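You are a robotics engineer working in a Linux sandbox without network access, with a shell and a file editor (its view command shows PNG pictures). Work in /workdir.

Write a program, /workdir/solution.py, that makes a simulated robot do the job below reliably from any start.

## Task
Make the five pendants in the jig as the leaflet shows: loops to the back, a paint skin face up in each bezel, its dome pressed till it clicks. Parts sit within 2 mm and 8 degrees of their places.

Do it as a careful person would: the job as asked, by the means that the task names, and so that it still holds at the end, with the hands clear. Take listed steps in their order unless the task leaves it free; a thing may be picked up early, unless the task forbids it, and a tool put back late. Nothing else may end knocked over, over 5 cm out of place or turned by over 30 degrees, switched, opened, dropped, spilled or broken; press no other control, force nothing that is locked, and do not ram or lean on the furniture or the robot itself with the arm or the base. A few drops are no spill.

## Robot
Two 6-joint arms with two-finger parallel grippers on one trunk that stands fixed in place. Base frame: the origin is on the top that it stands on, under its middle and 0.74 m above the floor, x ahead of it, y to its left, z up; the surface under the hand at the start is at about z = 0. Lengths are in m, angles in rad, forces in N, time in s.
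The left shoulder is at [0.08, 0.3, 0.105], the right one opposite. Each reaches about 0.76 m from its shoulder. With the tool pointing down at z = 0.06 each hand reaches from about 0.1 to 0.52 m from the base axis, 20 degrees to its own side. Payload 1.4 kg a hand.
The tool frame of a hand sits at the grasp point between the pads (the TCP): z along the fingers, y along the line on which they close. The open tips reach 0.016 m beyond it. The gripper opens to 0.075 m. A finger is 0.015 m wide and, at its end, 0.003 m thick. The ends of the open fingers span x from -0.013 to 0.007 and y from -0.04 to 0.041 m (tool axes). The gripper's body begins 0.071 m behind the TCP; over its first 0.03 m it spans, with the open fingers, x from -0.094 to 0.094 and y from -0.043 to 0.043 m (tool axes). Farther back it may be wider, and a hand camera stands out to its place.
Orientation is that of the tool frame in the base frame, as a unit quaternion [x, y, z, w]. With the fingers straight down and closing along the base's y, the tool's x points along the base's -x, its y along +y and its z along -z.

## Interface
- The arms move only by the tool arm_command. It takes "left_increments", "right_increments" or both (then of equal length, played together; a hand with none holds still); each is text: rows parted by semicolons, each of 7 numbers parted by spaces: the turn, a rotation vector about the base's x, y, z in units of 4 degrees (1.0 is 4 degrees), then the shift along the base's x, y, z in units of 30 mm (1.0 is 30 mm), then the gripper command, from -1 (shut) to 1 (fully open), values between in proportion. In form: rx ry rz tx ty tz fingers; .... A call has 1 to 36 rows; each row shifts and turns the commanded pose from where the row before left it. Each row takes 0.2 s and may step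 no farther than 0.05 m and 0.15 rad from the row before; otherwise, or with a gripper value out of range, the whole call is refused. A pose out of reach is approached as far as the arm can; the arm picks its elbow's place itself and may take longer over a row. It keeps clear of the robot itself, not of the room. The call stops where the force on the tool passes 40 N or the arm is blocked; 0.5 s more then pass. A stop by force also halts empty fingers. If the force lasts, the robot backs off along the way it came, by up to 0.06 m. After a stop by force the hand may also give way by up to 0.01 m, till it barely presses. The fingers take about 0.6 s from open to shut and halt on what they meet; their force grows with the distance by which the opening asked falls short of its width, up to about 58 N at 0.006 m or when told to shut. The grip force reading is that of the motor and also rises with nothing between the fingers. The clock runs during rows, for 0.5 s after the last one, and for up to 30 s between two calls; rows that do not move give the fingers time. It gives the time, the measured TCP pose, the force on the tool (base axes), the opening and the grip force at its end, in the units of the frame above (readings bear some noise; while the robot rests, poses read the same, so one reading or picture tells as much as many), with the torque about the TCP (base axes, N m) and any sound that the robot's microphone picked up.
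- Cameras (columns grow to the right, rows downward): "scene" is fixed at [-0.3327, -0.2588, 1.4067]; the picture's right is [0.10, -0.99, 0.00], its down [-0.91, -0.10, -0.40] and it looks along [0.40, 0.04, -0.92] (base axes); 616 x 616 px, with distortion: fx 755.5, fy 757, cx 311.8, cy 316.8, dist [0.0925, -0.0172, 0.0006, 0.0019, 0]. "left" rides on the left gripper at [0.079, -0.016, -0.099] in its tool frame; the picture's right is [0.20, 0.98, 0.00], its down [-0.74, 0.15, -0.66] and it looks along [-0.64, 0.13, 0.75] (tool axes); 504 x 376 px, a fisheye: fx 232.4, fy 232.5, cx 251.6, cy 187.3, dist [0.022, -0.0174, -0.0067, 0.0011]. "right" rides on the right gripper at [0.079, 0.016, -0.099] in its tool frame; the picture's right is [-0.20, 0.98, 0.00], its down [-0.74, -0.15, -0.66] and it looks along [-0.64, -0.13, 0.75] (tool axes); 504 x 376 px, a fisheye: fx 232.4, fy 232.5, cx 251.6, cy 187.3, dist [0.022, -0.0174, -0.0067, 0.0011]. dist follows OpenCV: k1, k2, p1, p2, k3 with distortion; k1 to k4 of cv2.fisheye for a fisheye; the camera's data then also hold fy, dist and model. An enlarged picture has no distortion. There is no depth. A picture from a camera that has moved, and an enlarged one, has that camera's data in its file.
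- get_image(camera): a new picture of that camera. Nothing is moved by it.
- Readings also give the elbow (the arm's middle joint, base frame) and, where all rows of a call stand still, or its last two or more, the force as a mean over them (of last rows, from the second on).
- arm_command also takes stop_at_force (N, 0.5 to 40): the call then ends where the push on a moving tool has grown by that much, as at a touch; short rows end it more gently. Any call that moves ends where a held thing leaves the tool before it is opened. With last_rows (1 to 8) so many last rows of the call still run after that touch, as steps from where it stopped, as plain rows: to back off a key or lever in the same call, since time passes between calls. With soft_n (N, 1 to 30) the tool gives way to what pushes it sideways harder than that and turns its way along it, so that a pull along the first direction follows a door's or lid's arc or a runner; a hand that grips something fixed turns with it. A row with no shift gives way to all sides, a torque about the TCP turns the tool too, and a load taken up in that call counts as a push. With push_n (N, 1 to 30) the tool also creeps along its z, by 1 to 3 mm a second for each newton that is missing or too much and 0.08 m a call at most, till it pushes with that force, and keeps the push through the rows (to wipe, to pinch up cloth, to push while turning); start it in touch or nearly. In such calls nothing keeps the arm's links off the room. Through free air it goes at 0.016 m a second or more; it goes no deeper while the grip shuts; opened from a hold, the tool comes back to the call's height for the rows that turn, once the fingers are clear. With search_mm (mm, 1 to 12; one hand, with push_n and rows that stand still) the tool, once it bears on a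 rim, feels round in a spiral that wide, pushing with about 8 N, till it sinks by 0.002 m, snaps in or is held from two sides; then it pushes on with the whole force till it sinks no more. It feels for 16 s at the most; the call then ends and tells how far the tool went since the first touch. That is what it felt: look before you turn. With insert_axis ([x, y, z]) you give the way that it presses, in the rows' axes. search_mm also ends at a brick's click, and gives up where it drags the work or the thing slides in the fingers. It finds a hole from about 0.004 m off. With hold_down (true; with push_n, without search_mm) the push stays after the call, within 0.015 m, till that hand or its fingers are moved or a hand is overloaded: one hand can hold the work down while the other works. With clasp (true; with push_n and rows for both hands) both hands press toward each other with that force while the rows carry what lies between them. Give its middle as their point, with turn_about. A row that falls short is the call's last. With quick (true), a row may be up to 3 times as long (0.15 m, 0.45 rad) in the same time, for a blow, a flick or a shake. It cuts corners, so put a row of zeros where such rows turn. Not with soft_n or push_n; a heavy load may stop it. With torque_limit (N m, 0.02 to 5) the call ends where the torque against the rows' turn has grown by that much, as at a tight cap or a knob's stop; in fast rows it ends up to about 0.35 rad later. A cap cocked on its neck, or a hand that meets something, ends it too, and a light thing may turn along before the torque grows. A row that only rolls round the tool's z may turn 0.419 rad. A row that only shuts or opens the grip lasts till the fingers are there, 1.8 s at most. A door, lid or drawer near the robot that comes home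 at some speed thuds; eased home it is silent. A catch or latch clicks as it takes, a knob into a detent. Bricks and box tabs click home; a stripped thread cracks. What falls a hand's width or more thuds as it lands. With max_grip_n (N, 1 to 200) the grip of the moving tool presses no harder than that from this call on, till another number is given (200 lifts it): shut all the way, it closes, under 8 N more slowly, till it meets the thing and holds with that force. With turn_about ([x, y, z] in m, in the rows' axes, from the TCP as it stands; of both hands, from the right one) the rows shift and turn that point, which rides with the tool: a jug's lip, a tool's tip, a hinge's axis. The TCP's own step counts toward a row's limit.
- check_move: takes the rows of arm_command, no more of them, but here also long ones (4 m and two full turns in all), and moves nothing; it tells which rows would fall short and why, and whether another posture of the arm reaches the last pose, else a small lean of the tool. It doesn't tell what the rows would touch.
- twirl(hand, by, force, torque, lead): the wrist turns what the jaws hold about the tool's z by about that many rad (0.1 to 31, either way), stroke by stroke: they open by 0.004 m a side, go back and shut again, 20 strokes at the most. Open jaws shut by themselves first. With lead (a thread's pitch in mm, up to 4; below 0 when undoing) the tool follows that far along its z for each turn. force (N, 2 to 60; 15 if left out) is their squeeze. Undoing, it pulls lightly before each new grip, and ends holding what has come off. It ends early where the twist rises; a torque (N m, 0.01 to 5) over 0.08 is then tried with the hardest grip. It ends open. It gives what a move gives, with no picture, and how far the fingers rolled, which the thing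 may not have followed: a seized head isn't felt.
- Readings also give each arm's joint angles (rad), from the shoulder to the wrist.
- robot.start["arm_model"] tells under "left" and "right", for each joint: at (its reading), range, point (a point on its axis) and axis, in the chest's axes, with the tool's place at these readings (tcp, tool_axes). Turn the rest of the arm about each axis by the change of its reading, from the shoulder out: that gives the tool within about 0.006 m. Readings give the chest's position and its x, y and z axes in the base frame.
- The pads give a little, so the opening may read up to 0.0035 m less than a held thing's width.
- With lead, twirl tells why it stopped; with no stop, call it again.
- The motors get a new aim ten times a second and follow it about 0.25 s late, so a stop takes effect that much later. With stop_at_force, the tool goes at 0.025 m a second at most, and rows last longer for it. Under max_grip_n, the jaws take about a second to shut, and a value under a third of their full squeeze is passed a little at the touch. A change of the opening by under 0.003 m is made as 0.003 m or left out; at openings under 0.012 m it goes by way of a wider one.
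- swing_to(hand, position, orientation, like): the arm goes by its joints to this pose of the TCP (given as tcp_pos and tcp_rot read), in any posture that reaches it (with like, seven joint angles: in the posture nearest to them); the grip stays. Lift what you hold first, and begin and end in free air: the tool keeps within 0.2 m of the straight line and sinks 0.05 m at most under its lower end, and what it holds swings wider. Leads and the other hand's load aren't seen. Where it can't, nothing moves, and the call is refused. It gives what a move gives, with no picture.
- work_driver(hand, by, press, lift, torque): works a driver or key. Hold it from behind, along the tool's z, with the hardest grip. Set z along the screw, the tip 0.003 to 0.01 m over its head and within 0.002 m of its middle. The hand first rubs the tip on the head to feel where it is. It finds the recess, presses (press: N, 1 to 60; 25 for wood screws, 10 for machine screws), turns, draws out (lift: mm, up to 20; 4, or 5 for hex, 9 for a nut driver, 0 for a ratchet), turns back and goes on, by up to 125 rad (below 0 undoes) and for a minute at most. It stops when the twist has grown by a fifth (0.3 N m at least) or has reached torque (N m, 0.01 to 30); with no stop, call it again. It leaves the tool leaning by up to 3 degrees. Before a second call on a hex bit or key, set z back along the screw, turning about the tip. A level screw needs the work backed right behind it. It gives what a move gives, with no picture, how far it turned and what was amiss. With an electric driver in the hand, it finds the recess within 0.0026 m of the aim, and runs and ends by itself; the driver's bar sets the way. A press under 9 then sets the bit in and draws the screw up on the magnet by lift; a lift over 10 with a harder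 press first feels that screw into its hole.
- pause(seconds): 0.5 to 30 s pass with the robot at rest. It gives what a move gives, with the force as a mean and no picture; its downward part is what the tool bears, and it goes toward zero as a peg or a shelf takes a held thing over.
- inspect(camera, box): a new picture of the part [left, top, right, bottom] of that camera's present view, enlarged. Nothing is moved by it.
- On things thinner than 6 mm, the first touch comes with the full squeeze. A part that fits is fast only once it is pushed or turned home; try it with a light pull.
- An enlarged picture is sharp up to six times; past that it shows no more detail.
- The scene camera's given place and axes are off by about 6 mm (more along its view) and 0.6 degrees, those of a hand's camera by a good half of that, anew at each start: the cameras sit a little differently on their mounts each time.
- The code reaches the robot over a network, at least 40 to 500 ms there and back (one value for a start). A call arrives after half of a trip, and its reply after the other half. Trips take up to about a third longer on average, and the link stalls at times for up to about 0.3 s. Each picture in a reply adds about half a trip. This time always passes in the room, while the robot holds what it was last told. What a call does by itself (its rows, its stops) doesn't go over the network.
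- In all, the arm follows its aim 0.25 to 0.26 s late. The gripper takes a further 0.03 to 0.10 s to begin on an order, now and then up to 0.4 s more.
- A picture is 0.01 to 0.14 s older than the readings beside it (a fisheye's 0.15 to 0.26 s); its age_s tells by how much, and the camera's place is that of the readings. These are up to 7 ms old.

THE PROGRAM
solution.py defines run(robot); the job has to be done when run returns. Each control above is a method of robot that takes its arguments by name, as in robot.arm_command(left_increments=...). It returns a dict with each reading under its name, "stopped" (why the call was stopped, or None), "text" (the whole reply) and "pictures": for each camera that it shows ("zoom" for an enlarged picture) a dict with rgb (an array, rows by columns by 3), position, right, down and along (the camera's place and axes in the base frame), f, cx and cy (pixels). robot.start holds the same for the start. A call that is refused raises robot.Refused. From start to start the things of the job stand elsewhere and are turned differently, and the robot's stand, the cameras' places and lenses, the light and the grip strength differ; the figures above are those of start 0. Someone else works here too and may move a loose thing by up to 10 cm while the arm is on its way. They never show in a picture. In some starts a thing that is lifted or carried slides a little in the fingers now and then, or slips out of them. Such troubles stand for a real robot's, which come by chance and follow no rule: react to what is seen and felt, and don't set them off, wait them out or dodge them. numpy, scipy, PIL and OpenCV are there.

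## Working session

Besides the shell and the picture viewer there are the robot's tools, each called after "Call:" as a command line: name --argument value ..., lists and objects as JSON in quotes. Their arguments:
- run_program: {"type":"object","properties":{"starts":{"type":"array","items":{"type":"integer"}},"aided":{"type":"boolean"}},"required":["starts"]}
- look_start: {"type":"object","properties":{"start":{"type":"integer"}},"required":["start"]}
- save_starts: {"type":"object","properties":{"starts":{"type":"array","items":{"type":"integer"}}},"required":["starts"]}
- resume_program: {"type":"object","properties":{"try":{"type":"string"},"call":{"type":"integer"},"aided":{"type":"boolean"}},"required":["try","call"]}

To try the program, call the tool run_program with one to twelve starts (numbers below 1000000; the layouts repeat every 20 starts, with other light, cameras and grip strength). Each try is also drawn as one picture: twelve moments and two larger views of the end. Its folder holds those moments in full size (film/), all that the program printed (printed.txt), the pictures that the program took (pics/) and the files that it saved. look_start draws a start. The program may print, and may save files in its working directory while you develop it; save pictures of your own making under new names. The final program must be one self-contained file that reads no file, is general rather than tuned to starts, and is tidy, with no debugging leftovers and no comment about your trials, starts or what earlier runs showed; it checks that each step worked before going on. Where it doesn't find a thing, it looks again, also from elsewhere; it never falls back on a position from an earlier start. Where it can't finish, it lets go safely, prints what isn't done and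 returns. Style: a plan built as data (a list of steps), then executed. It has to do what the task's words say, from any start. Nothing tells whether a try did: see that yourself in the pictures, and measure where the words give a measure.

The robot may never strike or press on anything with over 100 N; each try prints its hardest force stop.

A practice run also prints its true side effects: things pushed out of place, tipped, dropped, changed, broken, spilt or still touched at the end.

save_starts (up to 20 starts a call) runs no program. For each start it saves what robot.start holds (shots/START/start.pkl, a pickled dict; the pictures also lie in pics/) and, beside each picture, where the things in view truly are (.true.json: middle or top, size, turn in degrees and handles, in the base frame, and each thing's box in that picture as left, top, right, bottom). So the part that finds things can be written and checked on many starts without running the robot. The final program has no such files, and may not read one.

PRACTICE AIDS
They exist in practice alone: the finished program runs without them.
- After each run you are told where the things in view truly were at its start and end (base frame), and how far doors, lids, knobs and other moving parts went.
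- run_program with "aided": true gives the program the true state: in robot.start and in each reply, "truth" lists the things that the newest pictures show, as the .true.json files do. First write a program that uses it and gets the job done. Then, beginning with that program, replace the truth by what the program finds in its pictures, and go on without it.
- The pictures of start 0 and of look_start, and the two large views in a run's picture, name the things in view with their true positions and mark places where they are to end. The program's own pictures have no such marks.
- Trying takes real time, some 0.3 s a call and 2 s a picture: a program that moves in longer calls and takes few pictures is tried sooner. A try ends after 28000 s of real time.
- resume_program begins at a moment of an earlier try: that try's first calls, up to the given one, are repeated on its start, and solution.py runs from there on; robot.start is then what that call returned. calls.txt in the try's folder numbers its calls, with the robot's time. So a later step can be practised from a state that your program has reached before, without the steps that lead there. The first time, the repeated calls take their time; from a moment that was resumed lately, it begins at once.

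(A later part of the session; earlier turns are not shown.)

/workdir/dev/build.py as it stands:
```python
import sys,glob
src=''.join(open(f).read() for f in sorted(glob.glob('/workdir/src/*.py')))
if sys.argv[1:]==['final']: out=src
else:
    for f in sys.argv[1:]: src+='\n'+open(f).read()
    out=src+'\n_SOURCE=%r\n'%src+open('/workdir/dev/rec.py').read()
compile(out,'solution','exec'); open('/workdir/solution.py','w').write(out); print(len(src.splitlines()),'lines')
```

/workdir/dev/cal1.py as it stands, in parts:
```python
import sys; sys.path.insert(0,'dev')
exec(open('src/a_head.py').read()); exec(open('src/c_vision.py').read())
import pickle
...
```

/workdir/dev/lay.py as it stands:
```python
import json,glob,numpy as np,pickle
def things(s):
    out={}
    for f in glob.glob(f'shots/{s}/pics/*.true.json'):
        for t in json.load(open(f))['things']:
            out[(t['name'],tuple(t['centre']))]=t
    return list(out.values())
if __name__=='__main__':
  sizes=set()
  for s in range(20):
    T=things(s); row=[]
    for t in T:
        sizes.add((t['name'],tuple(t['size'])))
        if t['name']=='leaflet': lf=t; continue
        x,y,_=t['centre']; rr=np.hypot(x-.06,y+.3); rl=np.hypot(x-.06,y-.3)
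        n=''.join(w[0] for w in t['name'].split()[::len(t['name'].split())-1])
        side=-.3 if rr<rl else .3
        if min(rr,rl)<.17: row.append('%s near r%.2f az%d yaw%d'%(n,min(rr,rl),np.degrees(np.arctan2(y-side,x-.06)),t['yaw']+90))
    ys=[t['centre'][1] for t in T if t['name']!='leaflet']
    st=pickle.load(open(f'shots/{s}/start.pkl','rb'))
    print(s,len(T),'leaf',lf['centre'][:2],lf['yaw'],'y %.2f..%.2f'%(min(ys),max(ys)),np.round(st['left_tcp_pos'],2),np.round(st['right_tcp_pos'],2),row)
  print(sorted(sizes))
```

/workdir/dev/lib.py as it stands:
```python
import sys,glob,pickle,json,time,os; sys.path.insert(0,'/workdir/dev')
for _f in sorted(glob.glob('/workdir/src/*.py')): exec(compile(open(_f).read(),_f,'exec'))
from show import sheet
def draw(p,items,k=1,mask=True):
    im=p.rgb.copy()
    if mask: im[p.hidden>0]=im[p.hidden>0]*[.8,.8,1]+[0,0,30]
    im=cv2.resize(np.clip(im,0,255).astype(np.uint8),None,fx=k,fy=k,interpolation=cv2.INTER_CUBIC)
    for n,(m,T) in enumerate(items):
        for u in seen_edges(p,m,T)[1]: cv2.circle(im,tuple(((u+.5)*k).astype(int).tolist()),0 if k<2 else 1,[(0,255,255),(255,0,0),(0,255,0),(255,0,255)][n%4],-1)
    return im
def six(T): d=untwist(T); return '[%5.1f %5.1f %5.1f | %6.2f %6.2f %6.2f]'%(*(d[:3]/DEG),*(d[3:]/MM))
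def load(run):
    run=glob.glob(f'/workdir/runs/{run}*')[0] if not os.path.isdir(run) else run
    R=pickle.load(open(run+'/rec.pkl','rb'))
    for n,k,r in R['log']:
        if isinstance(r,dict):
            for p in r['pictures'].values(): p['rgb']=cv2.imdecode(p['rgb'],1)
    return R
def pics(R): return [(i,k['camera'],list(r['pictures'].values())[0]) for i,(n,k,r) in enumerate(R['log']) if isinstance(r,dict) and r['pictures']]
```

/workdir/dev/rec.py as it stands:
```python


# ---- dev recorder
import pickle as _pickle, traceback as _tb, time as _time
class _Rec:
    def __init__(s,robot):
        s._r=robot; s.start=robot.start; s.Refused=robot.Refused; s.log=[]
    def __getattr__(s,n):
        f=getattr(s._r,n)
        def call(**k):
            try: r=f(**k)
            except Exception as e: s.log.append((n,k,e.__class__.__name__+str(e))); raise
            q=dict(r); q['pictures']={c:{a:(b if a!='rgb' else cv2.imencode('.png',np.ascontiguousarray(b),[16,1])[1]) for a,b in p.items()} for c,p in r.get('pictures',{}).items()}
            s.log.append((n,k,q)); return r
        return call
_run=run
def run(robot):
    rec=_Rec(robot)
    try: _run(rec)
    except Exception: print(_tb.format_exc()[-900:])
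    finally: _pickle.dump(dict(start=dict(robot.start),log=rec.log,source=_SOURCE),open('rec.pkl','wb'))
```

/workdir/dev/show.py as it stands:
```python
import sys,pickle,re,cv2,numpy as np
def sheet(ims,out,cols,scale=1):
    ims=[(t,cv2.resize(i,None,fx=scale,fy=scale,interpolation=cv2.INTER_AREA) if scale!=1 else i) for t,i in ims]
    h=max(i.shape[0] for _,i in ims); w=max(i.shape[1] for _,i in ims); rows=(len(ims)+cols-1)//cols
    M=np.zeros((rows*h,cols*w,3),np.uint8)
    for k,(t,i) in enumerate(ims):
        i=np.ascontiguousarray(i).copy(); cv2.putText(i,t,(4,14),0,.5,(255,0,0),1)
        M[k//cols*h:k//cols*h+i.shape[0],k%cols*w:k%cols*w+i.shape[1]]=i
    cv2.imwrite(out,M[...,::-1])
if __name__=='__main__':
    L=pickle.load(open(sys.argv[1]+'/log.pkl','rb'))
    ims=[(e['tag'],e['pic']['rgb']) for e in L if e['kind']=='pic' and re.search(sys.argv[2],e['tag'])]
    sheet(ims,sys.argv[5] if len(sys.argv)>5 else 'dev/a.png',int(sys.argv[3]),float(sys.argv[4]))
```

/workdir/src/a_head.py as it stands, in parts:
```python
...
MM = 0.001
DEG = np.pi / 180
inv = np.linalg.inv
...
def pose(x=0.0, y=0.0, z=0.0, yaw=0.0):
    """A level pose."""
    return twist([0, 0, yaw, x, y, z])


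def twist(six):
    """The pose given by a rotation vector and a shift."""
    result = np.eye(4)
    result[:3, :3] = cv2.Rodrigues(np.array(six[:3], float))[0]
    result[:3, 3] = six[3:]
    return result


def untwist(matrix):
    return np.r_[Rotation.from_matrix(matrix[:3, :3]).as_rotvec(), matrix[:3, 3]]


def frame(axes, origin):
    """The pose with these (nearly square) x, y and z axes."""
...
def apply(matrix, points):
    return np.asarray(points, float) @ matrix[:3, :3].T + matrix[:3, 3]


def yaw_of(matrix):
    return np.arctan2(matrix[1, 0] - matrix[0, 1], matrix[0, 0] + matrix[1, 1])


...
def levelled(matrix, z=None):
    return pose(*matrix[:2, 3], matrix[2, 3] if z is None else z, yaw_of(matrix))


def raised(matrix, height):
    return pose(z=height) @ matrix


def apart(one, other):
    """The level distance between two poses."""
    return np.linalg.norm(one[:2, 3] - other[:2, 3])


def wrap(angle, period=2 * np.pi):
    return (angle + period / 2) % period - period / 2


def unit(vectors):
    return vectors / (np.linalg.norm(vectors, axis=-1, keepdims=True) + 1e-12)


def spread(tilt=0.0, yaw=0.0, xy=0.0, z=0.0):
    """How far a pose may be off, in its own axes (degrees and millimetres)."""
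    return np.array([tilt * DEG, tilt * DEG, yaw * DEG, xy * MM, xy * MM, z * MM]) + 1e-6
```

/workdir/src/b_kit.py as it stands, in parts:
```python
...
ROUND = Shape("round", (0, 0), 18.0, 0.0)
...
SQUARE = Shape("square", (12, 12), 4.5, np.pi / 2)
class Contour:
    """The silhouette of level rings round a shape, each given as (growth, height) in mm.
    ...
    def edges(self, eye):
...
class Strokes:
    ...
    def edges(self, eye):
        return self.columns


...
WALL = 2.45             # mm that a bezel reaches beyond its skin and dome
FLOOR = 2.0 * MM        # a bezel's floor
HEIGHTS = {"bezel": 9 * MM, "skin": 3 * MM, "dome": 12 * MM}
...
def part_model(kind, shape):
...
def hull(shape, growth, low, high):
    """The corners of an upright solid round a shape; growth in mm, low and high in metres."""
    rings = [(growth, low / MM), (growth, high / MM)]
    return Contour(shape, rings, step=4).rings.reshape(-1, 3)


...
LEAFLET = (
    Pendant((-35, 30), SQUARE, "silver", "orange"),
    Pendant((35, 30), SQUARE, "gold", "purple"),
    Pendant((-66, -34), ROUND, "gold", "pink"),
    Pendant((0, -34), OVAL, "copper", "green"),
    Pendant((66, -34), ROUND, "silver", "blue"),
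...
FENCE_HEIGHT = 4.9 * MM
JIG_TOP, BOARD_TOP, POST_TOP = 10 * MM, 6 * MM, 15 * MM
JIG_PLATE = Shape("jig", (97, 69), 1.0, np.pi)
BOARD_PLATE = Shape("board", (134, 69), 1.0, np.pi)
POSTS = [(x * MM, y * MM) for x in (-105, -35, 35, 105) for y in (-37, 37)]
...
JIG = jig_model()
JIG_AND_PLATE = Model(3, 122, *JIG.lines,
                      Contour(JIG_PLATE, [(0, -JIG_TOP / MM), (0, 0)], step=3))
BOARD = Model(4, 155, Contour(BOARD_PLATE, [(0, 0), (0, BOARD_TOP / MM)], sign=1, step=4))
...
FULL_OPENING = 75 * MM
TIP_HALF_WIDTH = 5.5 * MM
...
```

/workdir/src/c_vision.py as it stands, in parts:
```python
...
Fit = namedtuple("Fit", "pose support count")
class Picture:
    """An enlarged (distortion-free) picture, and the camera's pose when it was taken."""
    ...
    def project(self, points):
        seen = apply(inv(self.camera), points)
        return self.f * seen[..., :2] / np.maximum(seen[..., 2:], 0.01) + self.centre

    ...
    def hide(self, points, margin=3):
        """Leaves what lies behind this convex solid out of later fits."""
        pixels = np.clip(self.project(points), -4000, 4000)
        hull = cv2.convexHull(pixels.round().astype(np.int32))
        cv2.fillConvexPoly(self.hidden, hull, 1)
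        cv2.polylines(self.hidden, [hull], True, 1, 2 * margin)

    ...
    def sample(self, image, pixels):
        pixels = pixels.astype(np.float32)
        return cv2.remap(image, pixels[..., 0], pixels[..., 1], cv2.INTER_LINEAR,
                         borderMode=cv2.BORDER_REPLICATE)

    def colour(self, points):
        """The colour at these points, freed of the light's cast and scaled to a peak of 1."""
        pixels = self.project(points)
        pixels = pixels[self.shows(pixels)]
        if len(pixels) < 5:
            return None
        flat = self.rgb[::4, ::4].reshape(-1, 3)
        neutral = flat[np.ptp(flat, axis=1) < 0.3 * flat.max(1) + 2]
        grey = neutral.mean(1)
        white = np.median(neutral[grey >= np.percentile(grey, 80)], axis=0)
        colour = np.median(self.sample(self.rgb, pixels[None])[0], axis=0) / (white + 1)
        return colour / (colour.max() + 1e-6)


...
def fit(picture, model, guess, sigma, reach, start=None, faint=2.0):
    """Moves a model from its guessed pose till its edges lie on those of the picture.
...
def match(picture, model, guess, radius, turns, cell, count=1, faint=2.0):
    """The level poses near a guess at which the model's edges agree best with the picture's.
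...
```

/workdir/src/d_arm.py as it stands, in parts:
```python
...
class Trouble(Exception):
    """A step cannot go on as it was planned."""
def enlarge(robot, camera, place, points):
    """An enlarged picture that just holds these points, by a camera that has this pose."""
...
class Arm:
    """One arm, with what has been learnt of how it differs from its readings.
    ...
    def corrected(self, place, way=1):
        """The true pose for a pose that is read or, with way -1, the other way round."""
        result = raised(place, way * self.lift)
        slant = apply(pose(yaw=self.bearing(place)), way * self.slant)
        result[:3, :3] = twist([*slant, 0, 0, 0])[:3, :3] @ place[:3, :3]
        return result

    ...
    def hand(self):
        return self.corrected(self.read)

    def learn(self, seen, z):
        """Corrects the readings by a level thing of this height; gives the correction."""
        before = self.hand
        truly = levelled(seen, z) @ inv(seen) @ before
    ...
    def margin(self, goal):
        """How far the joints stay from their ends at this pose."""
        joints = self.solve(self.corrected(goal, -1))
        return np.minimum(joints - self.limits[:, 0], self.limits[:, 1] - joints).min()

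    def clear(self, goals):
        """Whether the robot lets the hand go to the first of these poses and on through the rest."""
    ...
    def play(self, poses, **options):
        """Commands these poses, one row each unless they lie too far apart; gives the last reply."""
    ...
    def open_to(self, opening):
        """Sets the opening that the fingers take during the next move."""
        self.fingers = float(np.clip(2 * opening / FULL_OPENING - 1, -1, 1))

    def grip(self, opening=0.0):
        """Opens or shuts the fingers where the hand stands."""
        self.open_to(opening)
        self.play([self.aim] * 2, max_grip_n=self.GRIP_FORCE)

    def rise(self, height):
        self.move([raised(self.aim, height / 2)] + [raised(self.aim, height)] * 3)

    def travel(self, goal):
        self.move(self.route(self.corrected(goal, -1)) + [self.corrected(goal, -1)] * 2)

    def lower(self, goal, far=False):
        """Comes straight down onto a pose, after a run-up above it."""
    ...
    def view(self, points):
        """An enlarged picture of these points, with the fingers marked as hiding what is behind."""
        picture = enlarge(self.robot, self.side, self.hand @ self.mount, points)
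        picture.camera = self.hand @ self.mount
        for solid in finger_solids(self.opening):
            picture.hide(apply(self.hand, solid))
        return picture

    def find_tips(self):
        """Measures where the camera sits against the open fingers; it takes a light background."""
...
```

View /workdir/dev/a.png

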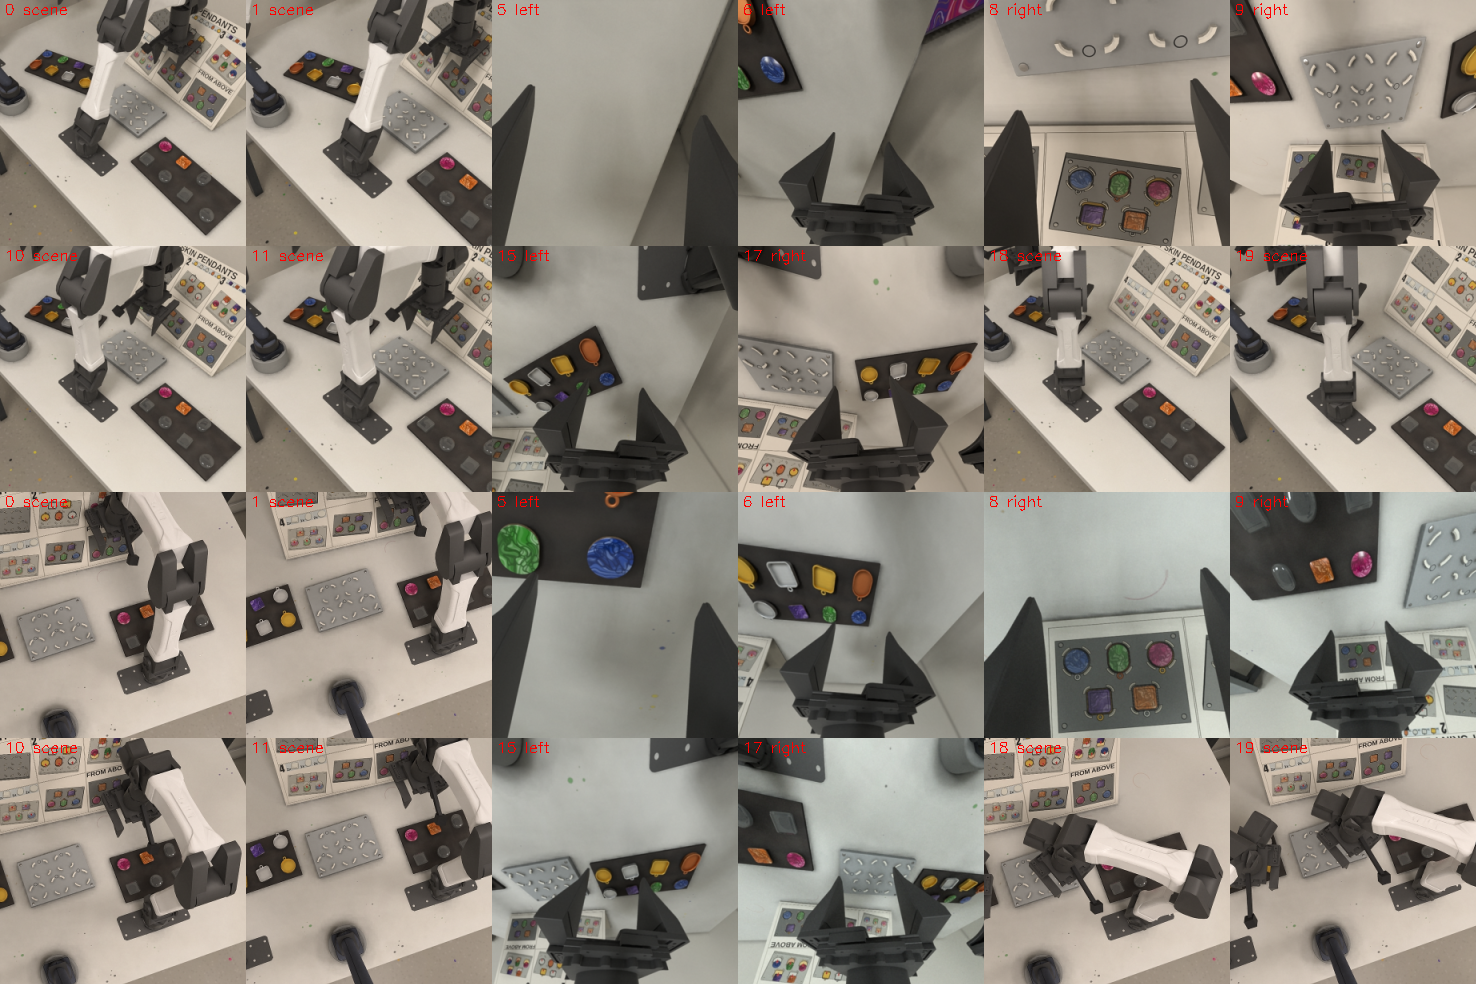

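```bash
cd /workdir && cat > src/e_bench.py <<'E'

# ------------------------------------------------------------------ what is where

COLOURS = {"gold": (1, 0.76, 0.24), "copper": (1, 0.52, 0.28), "silver": (1, 1, 1), "clear": (1, 1, 1),
           "orange": (1, 0.55, 0.28), "purple": (0.63, 0.48, 1), "pink": (1, 0.35, 0.65),
           "green": (0.5, 1, 0.48), "blue": (0.38, 0.54, 1)}


@dataclass(eq=False)
class Fixture:
    """The jig or a board; z is the height of its model's origin, top that of its plate."""
    name: str
    model: Model
    plate: Shape
    z: float
    top: float
    place: np.ndarray = None

    def distance(self, place):
        """How far a pose lies beyond the plate's edge."""
        beyond = np.abs((inv(self.place) @ place)[:2, 3]) - MM * np.add(self.plate.core, self.plate.radius)
        return np.linalg.norm(np.maximum(beyond, 0))


@dataclass(eq=False)
class Part:
    """A bezel, skin or dome.  Its pose is kept against a fixture, or the arm that holds it."""
    kind: str
    colour: str
    pendant: Pendant
    on: object = None
    local: np.ndarray = None
    missing: bool = True
    seated: bool = False
    pressed: bool = False

    @property
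    def shape(self):
        return self.pendant.shape

    @property
    def name(self):
        return f"{self.colour} {self.shape.name} {self.kind}"

    @property
    def model(self):
        return part_model(self.kind, self.shape)

    @property
    def growth(self):
        return WALL if self.kind == "bezel" else 0.0

    @property
    def period(self):
        return 2 * np.pi if self.kind == "bezel" else self.shape.period

    @property
    def place(self):
        return self.on.place @ self.local

    def set(self, place, on=None):
        self.on = on or self.on
        self.local = inv(self.on.place) @ place

    def width(self, turn):
        return self.shape.width(turn) + 2 * self.growth * MM

    def solid(self, beyond=0.0):
        return apply(self.place, hull(self.shape, self.growth + beyond, 0, HEIGHTS[self.kind]))

    def turns(self, step, most=np.pi):
        """The turns, this far apart, at which it may look different."""
        count = int(min(most, self.period / 2) / step)
        return step * np.arange(-count, count + 1)

    def has_its_colour(self, picture, place):
        face = HEIGHTS["skin"] if self.kind == "skin" else 5 * MM
        points = np.vstack([hull(self.shape, -inset, face, face) for inset in (3, 6, 9)])
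        colour = picture.colour(apply(place, points))
        if colour is None:
            return False
        misses = {name: np.linalg.norm(colour - value) for name, value in COLOURS.items()}
        return misses[self.colour] < min(0.35, min(misses.values()) + 0.1)


class Bench:
    """The arms, the fixtures and the parts, and the ways of looking at them."""

    def __init__(self, robot):
        self.robot = robot
        self.arms = [Arm(robot, side) for side in ("left", "right")]
        self.scene = Picture(robot.start["pictures"]["scene"]).camera
        self.jig = Fixture("jig", JIG_AND_PLATE, JIG_PLATE, JIG_TOP, JIG_TOP)
        self.boards = [Fixture("board", BOARD, BOARD_PLATE, 0.0, BOARD_TOP) for _ in range(2)]
        self.fixtures = [self.jig, *self.boards]
        self.parts = ([Part("bezel", pendant.metal, pendant) for pendant in LEAFLET]
                      + [Part("skin", pendant.paint, pendant) for pendant in LEAFLET]
                      + [Part("dome", "clear", pendant) for pendant in LEAFLET])

    def part(self, kind, pendant):
        return next(part for part in self.parts if part.kind == kind and part.pendant is pendant)

    def known(self, but=None):
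        return [part for part in self.parts if not part.missing and part is not but]

    def posts(self):
        return [(board, pose(x, y, POST_TOP)) for board in self.boards for x, y in POSTS]

    def on_post(self, place):
        return any(apart(board.place @ post, place) < 9 * MM for board, post in self.posts())

    def floor(self, place):
        """The height of the plate or the table under a pose."""
        return max([fixture.top for fixture in self.fixtures if fixture.distance(place) == 0], default=0.0)

    def nearest_fixture(self, place):
        return min(self.fixtures, key=lambda fixture: fixture.distance(place))

    # Searching

    def scene_view(self, x, y, radius):
        return enlarge(self.robot, "scene", self.scene, ring(pose(x, y), radius))

    def notice_fixtures(self, picture, around, radius):
        """Looks in one picture for the fixtures that have not been found yet."""
        for fixture in self.fixtures:
            if fixture.place is not None:
                continue
            guess = pose(*around, fixture.z, -np.pi / 2)
            cell, most = (2 * MM, 40) if fixture is self.jig else (4 * MM, 88)
            for _, start in match(picture, fixture.model, guess, radius,
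                                  np.arange(-most, most + 1, 4) * DEG, cell, count=4):
                if any(other.place is not None and apart(other.place, start) < 0.13 for other in self.fixtures):
                    continue
                found = fit(picture, fixture.model, start, spread(2, 4, 10, 5), 8 * MM)
                whole = len(fixture.model.edges(np.array([0, 0, 1.0]))[0])
                if (found.support > 0.6 and found.support * found.count > 0.5 * whole
                        and (fixture is self.jig or is_dark_plate(picture, found.pose))):
                    fixture.place = levelled(found.pose, fixture.z)
                    break

    def notice_parts(self, picture, around, radius, level):
        """Looks in one picture for the parts that are missing, bezels first and domes last."""
        for kind in HEIGHTS:
            sightings = []
            for part in self.parts:
                if not part.missing or part.kind != kind:
                    continue
                guess = pose(*around, level, -np.pi / 2)
                for score, start in match(picture, part.model, guess, radius, part.turns(6 * DEG),
                                          1.0 * MM, count=6, faint=1.0):
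                    if score > 0.25 and part.has_its_colour(picture, start):
                        found = fit(picture, part.model, start, spread(1, 5, 3, 2), 2 * MM, faint=1.0)
                        sightings.append((score * found.support, part, found))
            for merit, part, found in sorted(sightings, key=lambda sighting: -sighting[0]):
                if (part.missing and merit > 0.2
                        and all(apart(other.place, found.pose) > 25 * MM for other in self.known())):
                    part.set(levelled(found.pose, level), self.nearest_fixture(found.pose))
                    part.missing = False

    # Measuring

    def mask(self, picture, parts):
        for part in parts:
            picture.hide(part.solid(0.3), margin=2)

    def settle_on(self, arm, fixture, picture, found):
        """Takes over a fit of a fixture: for the arm's corrections, the fixture and the picture."""
        change = arm.learn(found.pose, fixture.z)
        fixture.place = levelled(change @ found.pose, fixture.z)
        picture.camera = change @ picture.camera

    def register(self, arm, fixture):
        """Measures the hand against a fixture that may be some way off, in a wide picture."""
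        picture = arm.view(apply(fixture.place, hull(fixture.plate, 30, 0, 0)))
        self.mask(picture, [part for part in self.known() if part.on is arm])
        camera, best = picture.camera, Fit(None, 0.0, 0)
        for slant in SLANTS:
            lean = pose(*arm.hand[:3, 3]) @ twist([*slant, 0, 0, 0, 0]) @ pose(*-arm.hand[:3, 3])
            picture.camera = lean @ camera
            (_, start), = match(picture, fixture.model, fixture.place, 0.04, np.arange(-10, 11, 2) * DEG,
                                1.5 * MM if fixture is self.jig else 3 * MM)
            found = fit(picture, fixture.model, fixture.place, spread(3, 6, 30, 8),
                        5 * MM if fixture is self.jig else 12 * MM, start)
            if found.support > best.support and found.count > 40:
                best = found._replace(pose=inv(lean) @ found.pose)
            if best.support > 0.7:
                break
        picture.camera = camera
        if best.support < 0.5:
            raise Trouble(f"the {arm.side} hand cannot make out the {fixture.name}")
        self.settle_on(arm, fixture, picture, best)

    def measure(self, picture, part, sigma, reach, least=0.5, start=None):
        """Fits a part near its last pose; tells whether it was there."""
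        if part.period == 0:
            sigma = sigma * [1, 1, 0.01, 1, 1, 1]
        found = fit(picture, part.model, part.place, sigma, reach, start, faint=1.0)
        if found.support < least:
            return False
        part.set(found.pose)
        return True

    def spot(self, picture, part, radius, most, sigma):
        """As measure, for a part that may be farther off."""
        (_, start), = match(picture, part.model, levelled(part.place), radius, part.turns(3 * DEG, most),
                            0.5 * MM, faint=1.0)
        return (part.has_its_colour(picture, start)
                and self.measure(picture, part, sigma, 1.5 * MM, start=start))


SLANTS = [(0, 0)] + [(size * DEG * np.cos(way), size * DEG * np.sin(way))
                     for size in (3, 6) for way in np.arange(6) * np.pi / 3]


def ring(place, radius):
    angles = np.arange(12) * np.pi / 6
    return place[:3, 3] + radius * np.c_[np.cos(angles), np.sin(angles), 0 * angles]


def is_dark_plate(picture, place):
    inside, outside = (picture.sample(picture.rgb, picture.project(
        apply(place, Contour(BOARD_PLATE, [(growth, 0)], step=8).rings)))[0].mean(1) for growth in (-8, 14))
    return np.percentile(inside, 70) < 0.6 * np.median(outside)

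E
python3 - <<'E'
s=open('src/d_arm.py').read()
s=s.replace('''        return self.corrected(self.read)

    def learn''','''        return self.corrected(self.read)

    place = hand

    def learn''')
open('src/d_arm.py','w').write(s)
E
cat > dev/t2.py <<'E'
from lib import *
from lay import things
class Fake:
    def __init__(s,n): s.start=pickle.load(open(f'/workdir/shots/{n}/start.pkl','rb'))
    def inspect(s,camera,box):
        p=s.start['pictures'][camera]; k=616/(box[2]-box[0]); K=np.array([[p['f'],0,p['cx']],[0,p.get('fy',p['f']),p['cy']],[0,0,1]])
        N=np.array([[p['f']*k,0,(p['cx']-box[0])*k],[0,p['f']*k,(p['cy']-box[1])*k],[0,0,1]])
        m=cv2.initUndistortRectifyMap(K,np.array(p['dist']),None,N,(616,616),cv2.CV_32FC1)
        return {'pictures':{'zoom':dict(p,rgb=cv2.remap(p['rgb'],*m,cv2.INTER_CUBIC),f=N[0,0],cx=N[0,2],cy=N[1,2])}}
if __name__=='__main__':
  os.chdir('/workdir'); out={}
  for n in range(20):
    b=Bench(Fake(n)); t=time.time()
    for y in (-.42,-.14,.14,.42):
        if all(f.place is not None for f in b.fixtures): break
        b.notice_fixtures(b.scene_view(.23,y,.33),(.23,y),.2)
    t1=time.time(); fx=[f for f in b.fixtures if f.place is not None]; b.fixtures=fx
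    for f in b.boards:
        if f.place is not None: b.notice_parts(b.scene_view(*f.place[:2,3],.17),f.place[:2,3],.13,POST_TOP)
    T=things(n); bad=[]
    for p in b.known():
        d=min([np.linalg.norm(np.array(t['centre'][:2])-p.place[:2,3]) for t in T if t['name'].startswith(p.shape.name) and t['name'].endswith(p.kind)],default=1)
        if d>.03: bad.append(p.name)
    out[n]=b.jig.place
    print(n,' '.join('%s(%.3f %.3f %.0f)'%(f.name[0],*f.place[:2,3],yaw_of(f.place)/DEG+90) for f in fx),len(b.known()),'bad',bad,'%.1f %.1f'%(t1-t,time.time()-t1))
E
cd dev && python3 t2.py
```

```text
0 b(0.174 -0.540 7) b(0.240 0.016 -19) 15 bad ['copper oval bezel', 'silver round bezel', 'orange square skin', 'clear round dome'] 1.1 3.3
1 j(0.271 -0.270 -0) b(0.170 -0.508 -25) b(0.193 -0.006 21) 14 bad ['copper oval bezel', 'silver round bezel', 'orange square skin', 'clear round dome'] 0.3 3.4
2 j(0.276 0.231 -0) b(0.182 -0.037 -13) b(0.173 0.531 19) 14 bad ['silver square bezel', 'copper oval bezel', 'silver round bezel', 'clear square dome', 'clear round dome'] 1.1 3.1
3 j(0.279 -0.028 -1) b(0.240 -0.337 -3) b(0.234 0.260 -3) 12 bad ['silver square bezel', 'clear square dome', 'clear square dome', 'clear round dome'] 0.6 3.7
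4 b(0.202 -0.583 -26) b(0.211 -0.019 -5) 15 bad ['silver round bezel', 'clear round dome'] 1.0 3.4
5 j(0.274 -0.196 -1) b(0.263 -0.477 -22) b(0.225 0.088 25) 13 bad ['silver square bezel', 'copper oval bezel', 'silver round bezel', 'orange square skin', 'clear square dome', 'clear round dome'] 0.7 3.3
6 b(0.223 -0.546 -20) b(0.173 0.025 -1) 15 bad ['copper oval bezel', 'silver round bezel', 'orange square skin', 'clear round dome'] 1.0 3.2
7 j(0.265 -0.283 0) b(0.210 -0.560 -16) b(0.198 0.019 14) 15 bad ['silver round bezel', 'clear round dome'] 0.3 3.4
8 b(0.151 -0.559 -14) b(0.248 0.020 9) 15 bad ['silver round bezel', 'clear round dome'] 1.0 3.4
9 j(0.267 -0.272 -0) b(0.175 -0.560 -4) b(0.231 0.031 18) 14 bad ['silver square bezel', 'silver round bezel', 'clear square dome'] 0.4 3.5
10 j(0.262 -0.181 0) b(0.264 -0.484 12) b(0.194 0.092 -10) 13 bad ['silver square bezel', 'copper oval bezel', 'silver round bezel', 'clear square dome', 'clear square dome', 'clear round dome'] 0.8 3.3
11 j(0.259 -0.280 0) b(0.165 -0.028 17) 8 bad [] 0.7 1.9
12 b(0.254 -0.555 29) b(0.220 0.038 2) 15 bad [] 0.9 3.3
13 j(0.292 -0.284 1) b(0.242 -0.559 -17) b(0.266 -0.006 1) 14 bad ['copper oval bezel', 'silver round bezel', 'clear round dome'] 0.3 3.2
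14 b(0.248 -0.564 -8) b(0.173 0.019 -6) 14 bad ['silver square bezel', 'gold square bezel', 'copper oval bezel', 'silver round bezel', 'pink round skin', 'blue round skin', 'clear round dome'] 0.9 2.9
15 j(0.287 -0.073 -1) b(0.227 -0.353 -9) b(0.232 0.239 -2) 14 bad ['silver square bezel', 'clear round dome'] 0.6 3.4
16 j(0.271 -0.294 -0) b(0.209 -0.568 -25) b(0.203 0.008 12) 14 bad ['silver square bezel', 'copper oval bezel', 'orange square skin', 'clear square dome', 'clear square dome'] 0.3 3.3
17 j(0.274 -0.085 0) b(0.197 -0.382 -1) b(0.298 0.191 1) 13 bad ['copper oval bezel', 'silver round bezel', 'orange square skin', 'clear square dome', 'clear round dome'] 0.6 3.2
18 j(0.268 -0.036 -1) b(0.230 -0.352 -23) b(0.274 0.268 -17) 11 bad ['copper oval bezel', 'silver round bezel', 'clear round dome'] 0.6 3.3
19 b(0.234 -0.577 -16) b(0.208 0.031 -20) 15 bad [] 0.9 3.4
```

```bash
cd /workdir && python3 - <<'E'
s=open('src/e_bench.py').read()
a=s.index('    def notice_parts'); b=s.index('    # Measuring')
s=s[:a]+'''    def notice_parts(self, picture, around, radius, level):
        """Looks in one picture for the parts that are missing; the clearest sighting counts first."""
        sightings = []
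        guess = pose(*around, level, -np.pi / 2)
        wanted = [part for part in self.parts if part.missing]
        for model in dict.fromkeys(part.model for part in wanted):
            alike = [part for part in wanted if part.model is model]
            for score, start in match(picture, model, guess, radius, alike[0].turns(6 * DEG),
                                      1.0 * MM, count=6, faint=1.0):
                fitting = [part for part in alike if score > 0.25 and self.looks_like(picture, part, start)]
                if fitting:
                    found = fit(picture, model, start, spread(1, 5, 3, 2), 2 * MM, faint=1.0)
                    sightings += [(score * found.support, part, found.pose) for part in fitting]
        for merit, part, place in sorted(sightings, key=lambda sighting: -sighting[0]):
            if (part.missing and merit > 0.2
                    and all(apart(other.place, place) > 25 * MM for other in self.known())):
                part.set(levelled(place, level), self.nearest_fixture(place))
                part.missing = False

    def looks_like(self, picture, part, place):
        """Whether the picture has the part's colour at this pose."""
        face = HEIGHTS["skin"] if part.kind == "skin" else 5 * MM
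        inside = picture.colour(apply(place, np.vstack([hull(part.shape, -inset, face, face)
                                                        for inset in (3, 6, 9)])))
        outside = picture.colour(apply(place, hull(part.shape, 9, 0, 0)))
        if inside is None or outside is None:
            return False
        misses = {name: np.linalg.norm(inside / inside.max() - tint) for name, tint in COLOURS.items()}
        contrast = inside.mean() / outside.mean()
        if part.colour == "clear" and contrast > 2.0:
            return False
        if part.colour == "silver" and contrast < 1.8 and self.floor(place) == BOARD_TOP:
            return False
        return misses[part.colour] < min(0.35, min(misses.values()) + 0.1)

'''+s[b:]
a=s.index('    def has_its_colour'); b=s.index('class Bench')
s=s[:a].rstrip()+'\n\n\n'+s[b:]
s=s.replace('part.has_its_colour(picture, start)','self.looks_like(picture, part, start)')
open('src/e_bench.py','w').write(s)
s=open('src/c_vision.py').read()
s=s.replace("freed of the light's cast and scaled to a peak of 1.","relative to the picture's light neutral tones.").replace('''        colour = np.median(self.sample(self.rgb, pixels[None])[0], axis=0) / (white + 1)
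        return colour / (colour.max() + 1e-6)
''','''        return (np.median(self.sample(self.rgb, pixels[None])[0], axis=0) + 1) / (white + 1)
''')
open('src/c_vision.py','w').write(s)
E
cd dev && python3 t2.py | cut -d')' -f3- 
```

```text
 15 bad [] 1.0 2.8
 b(0.193 -0.006 21) 14 bad [] 0.3 2.9
 b(0.173 0.531 19) 15 bad [] 1.1 2.9
 b(0.234 0.260 -3) 11 bad ['clear square dome'] 0.6 3.3
 15 bad [] 1.0 3.1
 b(0.225 0.088 25) 12 bad ['silver square bezel'] 0.7 3.6
 15 bad [] 1.1 3.2
 b(0.198 0.019 14) 15 bad [] 0.4 3.1
 15 bad [] 1.1 2.9
 b(0.231 0.031 18) 14 bad [] 0.3 2.9
 b(0.194 0.092 -10) 14 bad ['clear square dome'] 0.7 3.3
 8 bad [] 0.7 1.8
 15 bad [] 1.1 3.1
 b(0.266 -0.006 1) 15 bad [] 0.4 3.1
 15 bad ['silver square bezel', 'gold square bezel', 'copper oval bezel', 'silver round bezel', 'pink round skin', 'blue round skin'] 1.0 3.1
 b(0.232 0.239 -2) 13 bad [] 0.6 3.0
 b(0.203 0.008 12) 13 bad ['silver square bezel', 'clear square dome'] 0.3 3.2
 b(0.298 0.191 1) 13 bad ['clear square dome'] 0.7 3.2
 b(0.274 0.268 -17) 11 bad [] 0.7 3.4
 15 bad [] 1.1 3.2
```

```bash
cd /workdir && cat > src/f_work.py <<'E'

# ------------------------------------------------------------------ handling

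HOVER = 25 * MM
RIM = HEIGHTS["bezel"]
# For each kind: how far above its underside the fingertips take it, how far above its seat
# the fence or rim around it ends, and from how far above its seat it may be let go at the least.
TIPS = {"bezel": 4.5 * MM, "skin": 0.8 * MM, "dome": 4.2 * MM}
BARRIER = {"bezel": FENCE_HEIGHT, "skin": RIM - FLOOR, "dome": RIM - FLOOR - HEIGHTS["skin"]}
LEAST_DROP = 1.0 * MM

Carry = namedtuple("Carry", "arm grip spin fixture post")


def grip_pose(kind, turn, lean):
    """The hand's pose in a part's frame.  A positive lean tips the hand away from its camera."""
    return pose(z=TIPS[kind], yaw=turn) @ twist([-lean, 0, 0, 0, 0, 0])


def lowest_tip(hand, opening):
    corners = [(x * opening / 2, y * TIP_HALF_WIDTH, 0) for x in (-1, 1) for y in (-1, 1)]
    return apply(hand, corners)[:, 2].min()


def within(hand, goal, across, height):
    """Whether the hand is at a goal: across holds for the rim of a part between its fingers."""
    miss = untwist(inv(goal) @ hand)
    shift = (hand - goal)[:3, 3]
    return (np.linalg.norm(shift[:2]) < across and abs(miss[2]) * 20 * MM < across
            and abs(shift[2]) < height and np.linalg.norm(miss[:2]) * 20 * MM < height)


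class Worker(Bench):
    """Carries out the steps."""

    def __init__(self, robot):
        super().__init__(robot)
        self.active = None

    # Getting ready

    def rest_pose(self, arm):
        return pose(arm.foot[0] + 0.22, arm.foot[1], 0.12, -np.pi / 2)

    def park(self, arm):
        arm.open_to(FULL_OPENING)
        arm.travel(self.rest_pose(arm))
        if self.active is arm:
            self.active = None

    def use(self, arm):
        if self.active not in (None, arm):
            self.park(self.active)
        self.active = arm

    def lookouts(self):
        """Moves the hands from one high view to the next; gives each arm as it arrives."""
        for bearing, radius in ((0, 0.22), (50, 0.22), (-50, 0.24), (25, 0.3), (-80, 0.26), (60, 0.33)):
            for arm in sorted(self.arms, key=lambda arm: arm.side, reverse=True):
                turn = -np.sign(arm.foot[1]) * bearing * DEG
                goal = pose(*(arm.foot + radius * np.array([np.cos(turn), np.sin(turn)])), 0.12, turn - np.pi / 2)
                work_there = any(fixture.place is not None and apart(fixture.place, goal) < 0.3
                                 for fixture in self.fixtures)
                if bearing >= 0 or work_there:
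                    self.use(arm)
                    arm.travel(goal)
                    yield arm

    def survey(self):
        """Finds the jig, the boards and the parts."""
        for arm in self.arms:
            self.park(arm)
        lookouts = self.lookouts()
        while True:
            for y in (-0.42, -0.14, 0.14, 0.42):
                if any(fixture.place is None for fixture in self.fixtures):
                    self.notice_fixtures(self.scene_view(0.23, y, 0.33), (0.23, y), 0.2)
            if all(fixture.place is not None for fixture in self.fixtures):
                break
            arm = next(lookouts, None)
            if arm is None:
                raise Trouble("the jig or a board is nowhere to be seen")
            self.notice_fixtures(arm.view(ring(levelled(arm.hand, 0), 0.3)), arm.hand[:2, 3], 0.2)
        for board in self.boards:
            self.notice_parts(self.scene_view(*board.place[:2, 3], 0.17), board.place[:2, 3], 0.13, POST_TOP)

    def calibrate(self, arm):
        for bearing, radius, height in ((0, 0.22, 0.12), (0, 0.3, 0.09), (40, 0.3, 0.09), (20, 0.2, 0.07),
                                        (55, 0.2, 0.07), (-20, 0.28, 0.12)):
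            if arm.knows_tips:
                return
            turn = -np.sign(arm.foot[1]) * bearing * DEG
            arm.open_to(FULL_OPENING)
            arm.travel(pose(*(arm.foot + radius * np.array([np.cos(turn), np.sin(turn)])), height, turn - np.pi / 2))
            arm.find_tips()
        if not arm.knows_tips:
            raise Trouble(f"the {arm.side} camera cannot make out its fingertips")

    def search(self, part):
        """Looks for a missing part from the hands."""
        for board in self.boards:
            for x in (-0.06, 0.06):
                middle = board.place @ pose(x)
                arm = min(self.arms, key=lambda arm: arm.radius(middle))
                self.use(arm)
                self.calibrate(arm)
                bearing = arm.bearing(middle)
                radius = np.clip(arm.radius(middle) + 0.03, 0.2, 0.36)
                arm.travel(pose(*(arm.foot + radius * np.array([np.cos(bearing), np.sin(bearing)])), 0.10,
                                bearing - np.pi / 2))
                self.register(arm, board)
                middle = board.place @ pose(x)
                self.notice_parts(arm.view(ring(middle, 0.1)), middle[:2, 3], 0.06, POST_TOP)
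                if not part.missing:
                    return
        raise Trouble(f"the {part.name} is nowhere to be seen")

    # Choosing how to carry

    def seat(self, part):
        """Where a part is to rest in the jig."""
        if part.kind == "bezel":
            return self.jig.place @ pose(*np.multiply(part.pendant.nest, MM))
        depth = FLOOR + (HEIGHTS["skin"] if part.kind == "dome" else 0)
        return self.part("bezel", part.pendant).place @ pose(z=depth)

    def reaches(self, arm, hand):
        if arm.radius(hand) > 0.6 or arm.margin(hand) < 0.09 or arm.margin(raised(hand, HOVER + 0.01)) < 0.04:
            return False
        if arm.radius(hand) > 0.2 and np.linalg.norm(hand[:2, 3]) > 0.2:
            return True
        self.use(arm)
        inward = pose(*(5 * MM * unit(arm.foot - hand[:2, 3])), -3 * MM) @ hand
        return arm.clear([raised(hand, HOVER + arm.RISE), inward @ pose(yaw=4 * DEG), inward @ pose(yaw=-4 * DEG)])

    def ways(self, part, start, end, leans):
        """The best arm, grip and spin that take a part from one pose to another, or None."""
        if part.shape is ROUND:
            turns = np.arange(-3, 4) * 15 * DEG if part.kind == "bezel" else np.arange(-11, 13) * 15 * DEG
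        else:
            turns = np.array([0, 2] if part.kind == "bezel" else [0, 1, 2, -1]) * np.pi / 2

        def cost(place, turn):
            return abs(wrap(yaw_of(place) + turn + np.pi / 2)) / np.pi

        @cache
        def possible(arm, at_end, turn, lean):
            return self.reaches(arm, (end if at_end else start) @ grip_pose(part.kind, turn, lean * DEG))

        options = [(abs(lean) / 10 + cost(start, first) + cost(end, second) + 0.3 * (arm is not self.active),
                    arm, lean, first, second)
                   for arm in self.arms for lean in leans for first in turns for second in turns
                   if part.period == 0 or abs(wrap(first - second, part.period)) < 1e-6]
        for _, arm, lean, first, second in sorted(options, key=lambda option: option[0]):
            ends = sorted([(False, first), (True, second)], key=lambda e: -arm.radius(end if e[0] else start))
            if all(possible(arm, *e, lean) for e in ends):
                return arm, grip_pose(part.kind, first, lean * DEG), second - first
        return None

    def choose(self, part):
        """How to carry a part: straight to its seat if that can be done, else to an empty post."""
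        slight = (0, -6, -12, 8) if part.kind == "skin" else (0, -6, -12, 8, 16)
        way = self.ways(part, part.place, self.seat(part), slight)
        if way:
            return Carry(*way, self.jig, None)
        empty = [(board, post) for board, post in self.posts()
                 if all(apart(other.place, board.place @ post) > 55 * MM for other in self.known())]
        for leans in ((0,), slight, (-18, 16, 22, 28)):
            for board, post in sorted(empty, key=lambda spot: apart(spot[0].place @ spot[1], self.seat(part))):
                post = post @ pose(yaw=wrap(-np.pi / 2 - yaw_of(board.place)))
                way = self.ways(part, part.place, board.place @ post, leans)
                if way and self.ways(part, board.place @ post, self.seat(part), slight):
                    return Carry(*way, board, post)
        raise Trouble(f"no arm can bring the {part.name} to its place")

    # Picking and placing

    def steer(self, arm, goal, look, across, height, tries=5):
        """Lowers the hand onto goal() and looks, again and again, till it is truly there."""
        for attempt in range(tries):
            arm.lower(goal())
            look()
            slack = 1 + 0.25 * max(attempt - 1, 0)
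            if within(arm.hand, goal(), slack * across, slack * height):
                return
        raise Trouble(f"the {arm.side} hand does not settle where it should")

    def approach(self, arm, part, grip):
        """Brings the open hand over a part and measures it afresh."""
        self.use(arm)
        self.calibrate(arm)
        arm.open_to(part.width(yaw_of(grip)) + 18 * MM)
        arm.lower(raised(part.place @ grip, HOVER), far=True)
        self.register(arm, part.on)
        picture = arm.view(part.solid(14))
        if not self.spot(picture, part, 16 * MM, 20 * DEG, spread(0.7, 15, 15, 0.8)):
            part.missing = True
            raise Trouble(f"the {part.name} is not where it was")

    def pick(self, arm, part, grip):
        def look():
            picture = arm.view(part.solid(7))
            if not self.spot(picture, part, 4 * MM, 3 * DEG, spread(0.4, 3, 3, 1.0)):
                part.missing = True
                raise Trouble(f"the {part.name} is not where it was")

        width = part.width(yaw_of(grip))
        arm.open_to(width + 14 * MM)
        above = HEIGHTS[part.kind] - TIPS[part.kind] + 4 * MM
        self.steer(arm, lambda: raised(part.place @ grip, above), look, 3 * MM, 3 * MM)
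        self.steer(arm, lambda: part.place @ grip, look, 1.2 * MM, (0.5 if part.kind == "skin" else 0.8) * MM)
        part.set(part.place, arm)
        part.local[0, 3] = 0
        part.seated = False
        arm.grip()
        arm.rise(HOVER + 10 * MM)
        self.check_hold(arm, part, width)
        if not self.spot(arm.view(part.solid(7)), part, 4 * MM, 6 * DEG, spread(1.0, 3, 2, 1.0)):
            raise Trouble(f"the {part.name} cannot be made out in the hand")

    def check_hold(self, arm, part, width):
        if arm.opening < width - 5 * MM:
            part.set(part.place, self.nearest_fixture(part.place))
            part.missing = True
            raise Trouble(f"the {part.name} is not in the hand")

    def look_at_nest(self, arm, part):
        """Measures the hand against the jig, and against the bezel for a skin or dome."""
        seat = self.seat(part)
        picture = arm.view(ring(seat, 52 * MM))
        bezel = self.part("bezel", part.pendant)
        if part.on is arm and not self.measure(picture, part, spread(0.3, 0.5, 0.3, 0.3), 0.8 * MM, 0.4):
            if not self.spot(picture, part, 6 * MM, 12 * DEG, spread(5, 8, 4, 3)):
                raise Trouble(f"the {part.name} cannot be made out in the hand")
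        bare = picture.hidden.copy()
        self.mask(picture, self.known())
        best = None
        for start in (None, "match"):
            if start:
                (_, start), = match(picture, JIG, self.jig.place, 10 * MM, np.arange(-2, 3) * DEG, 1.0 * MM)
            best = fit(picture, JIG, self.jig.place, spread(1, 2, 5, 3), 3 * MM, start)
            if best.support > 0.75:
                break
        if best.support < 0.6 or best.count < 25:
            raise Trouble(f"the {arm.side} hand cannot make out the nest")
        self.settle_on(arm, self.jig, picture, best)
        picture.hidden = bare
        return picture

    def put(self, arm, part, carry):
        width = arm.opening
        bezel = self.part("bezel", part.pendant)

        def seat():
            rest = self.seat(part) if carry.post is None else carry.fixture.place @ carry.post
            return rest @ pose(yaw=carry.spin)

        def goal(height):
            return raised(seat(), height) @ inv(part.local)

        def look():
            self.check_hold(arm, part, width)
            if carry.post is not None:
                return self.register(arm, carry.fixture)
            picture = self.look_at_nest(arm, part)
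            if part is not bezel:
                self.mask(picture, [part])
                self.measure(picture, bezel, spread(0.1, 0.7, 0.3, 0.05), 1.0 * MM, 0.4)

        barrier = BARRIER[part.kind] if carry.post is None else 0.0
        drop = max(LEAST_DROP, barrier + 0.8 * MM - lowest_tip(inv(part.local), width))
        arm.lower(goal(barrier + HOVER - 5 * MM), far=True)
        self.check_hold(arm, part, width)
        self.register(arm, carry.fixture)
        self.steer(arm, lambda: goal(barrier + 5 * MM), look, 0.9 * MM, 1.5 * MM)
        self.steer(arm, lambda: goal(drop), look, (0.5 if part.kind == "skin" else 0.8) * MM, 0.7 * MM)
        part.set(seat(), carry.fixture)
        arm.grip(width + 12 * MM)
        arm.rise(HOVER)

    def check_seat(self, arm, part):
        picture = self.look_at_nest(arm, part)
        self.measure(picture, part, spread(2, 3, 1.5, 1.0), 1.5 * MM, 0.0)
        part.seated = True

    def seat_part(self, part):
        """Brings a part into the jig."""
        while not part.seated:
            if part.missing:
                self.search(part)
            carry, looked = self.choose(part), None
            while carry.arm is not looked:
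                looked = carry.arm
                self.approach(looked, part, carry.grip)
                carry = self.choose(part)
            self.pick(carry.arm, part, carry.grip)
            self.put(carry.arm, part, carry)
            if carry.post is None:
                self.check_seat(carry.arm, part)

    def press(self, part):
        arm = self.active
        arm.grip()
        top = lambda: levelled(self.seat(part)) @ pose(z=HEIGHTS["dome"] + 7 * MM)
        self.steer(arm, top, lambda: self.look_at_nest(arm, part), 1.2 * MM, 2 * MM)
        if part.shape is SQUARE:
            reply = arm.play([raised(arm.aim, -k * 3 * MM) for k in range(1, 14)], stop_at_force=25)
        else:
            arm.play([raised(arm.aim, -6 * MM)])
            reply = arm.play([arm.aim] * 12, push_n=25)
        arm.aim = arm.read
        arm.open_to(50 * MM)
        arm.rise(HOVER)
        self.check_seat(arm, part)


def run(robot):
    worker = Worker(robot)
    worker.survey()
    for kind in HEIGHTS:
        parts = [part for part in worker.parts if part.kind == kind]
        for part in sorted(parts, key=lambda part: 9 if part.missing else apart(part.place, worker.jig.place)):
            for attempt in range(2):
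                try:
                    worker.seat_part(part)
                    if kind == "dome":
                        worker.press(part)
                    break
                except Trouble as trouble:
                    print(trouble)
                    if part.on in worker.arms:
                        return
    worker.park(worker.active)
E
python3 dev/build.py
```

```text
1261 lines
```

Call:
run_program --starts '[7]'

```text
start 7: the program ran to its end; ended at 82 s after 59 calls; force stops 0; side effects: pd bezel0 is still touched; picture: runs/011_start7/film.png
truly, at the start (base frame, m): round bezel middle [0.193, -0.091, 0.02], turned -68.0 degrees; round paint skin middle [0.277, -0.469, 0.016], turned -116.0 degrees; oval bezel middle [0.143, 0.112, 0.02], turned -82.0 degrees; oval paint skin middle [0.227, 0.061, 0.016], turned -81.0 degrees; round bezel middle [0.265, -0.073, 0.02], turned -72.0 degrees; round paint skin middle [0.21, 0.129, 0.016], turned -76.0 degrees; square bezel middle [0.176, -0.023, 0.02], turned -69.0 degrees; square paint skin middle [0.258, -0.536, 0.016], turned -101.0 degrees; square bezel middle [0.16, 0.044, 0.02], turned -88.0 degrees; square paint skin middle [0.244, -0.006, 0.016], turned -66.0 degrees; round glass dome middle [0.187, -0.516, 0.021], turned -114.0 degrees; oval glass dome middle [0.239, -0.604, 0.021], turned -110.0 degrees; round glass dome middle [0.149, -0.651, 0.021], turned -106.0 degrees; square glass dome middle [0.206, -0.449, 0.021], turned -102.0 degrees; square glass dome middle [0.168, -0.583, 0.021], turned -98.0 degrees; leaflet middle [0.492, -0.397, 0.133], turned -94.0 degrees
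truly, at the end (base frame, m): round bezel middle [0.237, -0.218, 0.024], turned -91.0 degrees; round paint skin middle [0.277, -0.469, 0.016], turned -116.0 degrees; oval bezel middle [0.143, 0.112, 0.02], turned -82.0 degrees; oval paint skin middle [0.227, 0.061, 0.016], turned -81.0 degrees; round bezel middle [0.265, -0.073, 0.02], turned -72.0 degrees; round paint skin middle [0.211, 0.129, 0.016], turned -76.0 degrees; square bezel middle [0.176, -0.023, 0.02], turned -69.0 degrees; square paint skin middle [0.258, -0.536, 0.016], turned -101.0 degrees; square bezel middle [0.16, 0.044, 0.02], turned -88.0 degrees; square paint skin middle [0.244, -0.006, 0.016], turned -66.0 degrees; round glass dome middle [0.187, -0.516, 0.021], turned -114.0 degrees; oval glass dome middle [0.239, -0.604, 0.021], turned -110.0 degrees; round glass dome middle [0.149, -0.651, 0.021], turned -106.0 degrees; square glass dome middle [0.206, -0.449, 0.021], turned -102.0 degrees; square glass dome middle [0.168, -0.583, 0.021], turned -98.0 degrees; bezel board middle [0.2, 0.019, 0.008], turned -76.0 degrees
the right hand does not settle where it should
```

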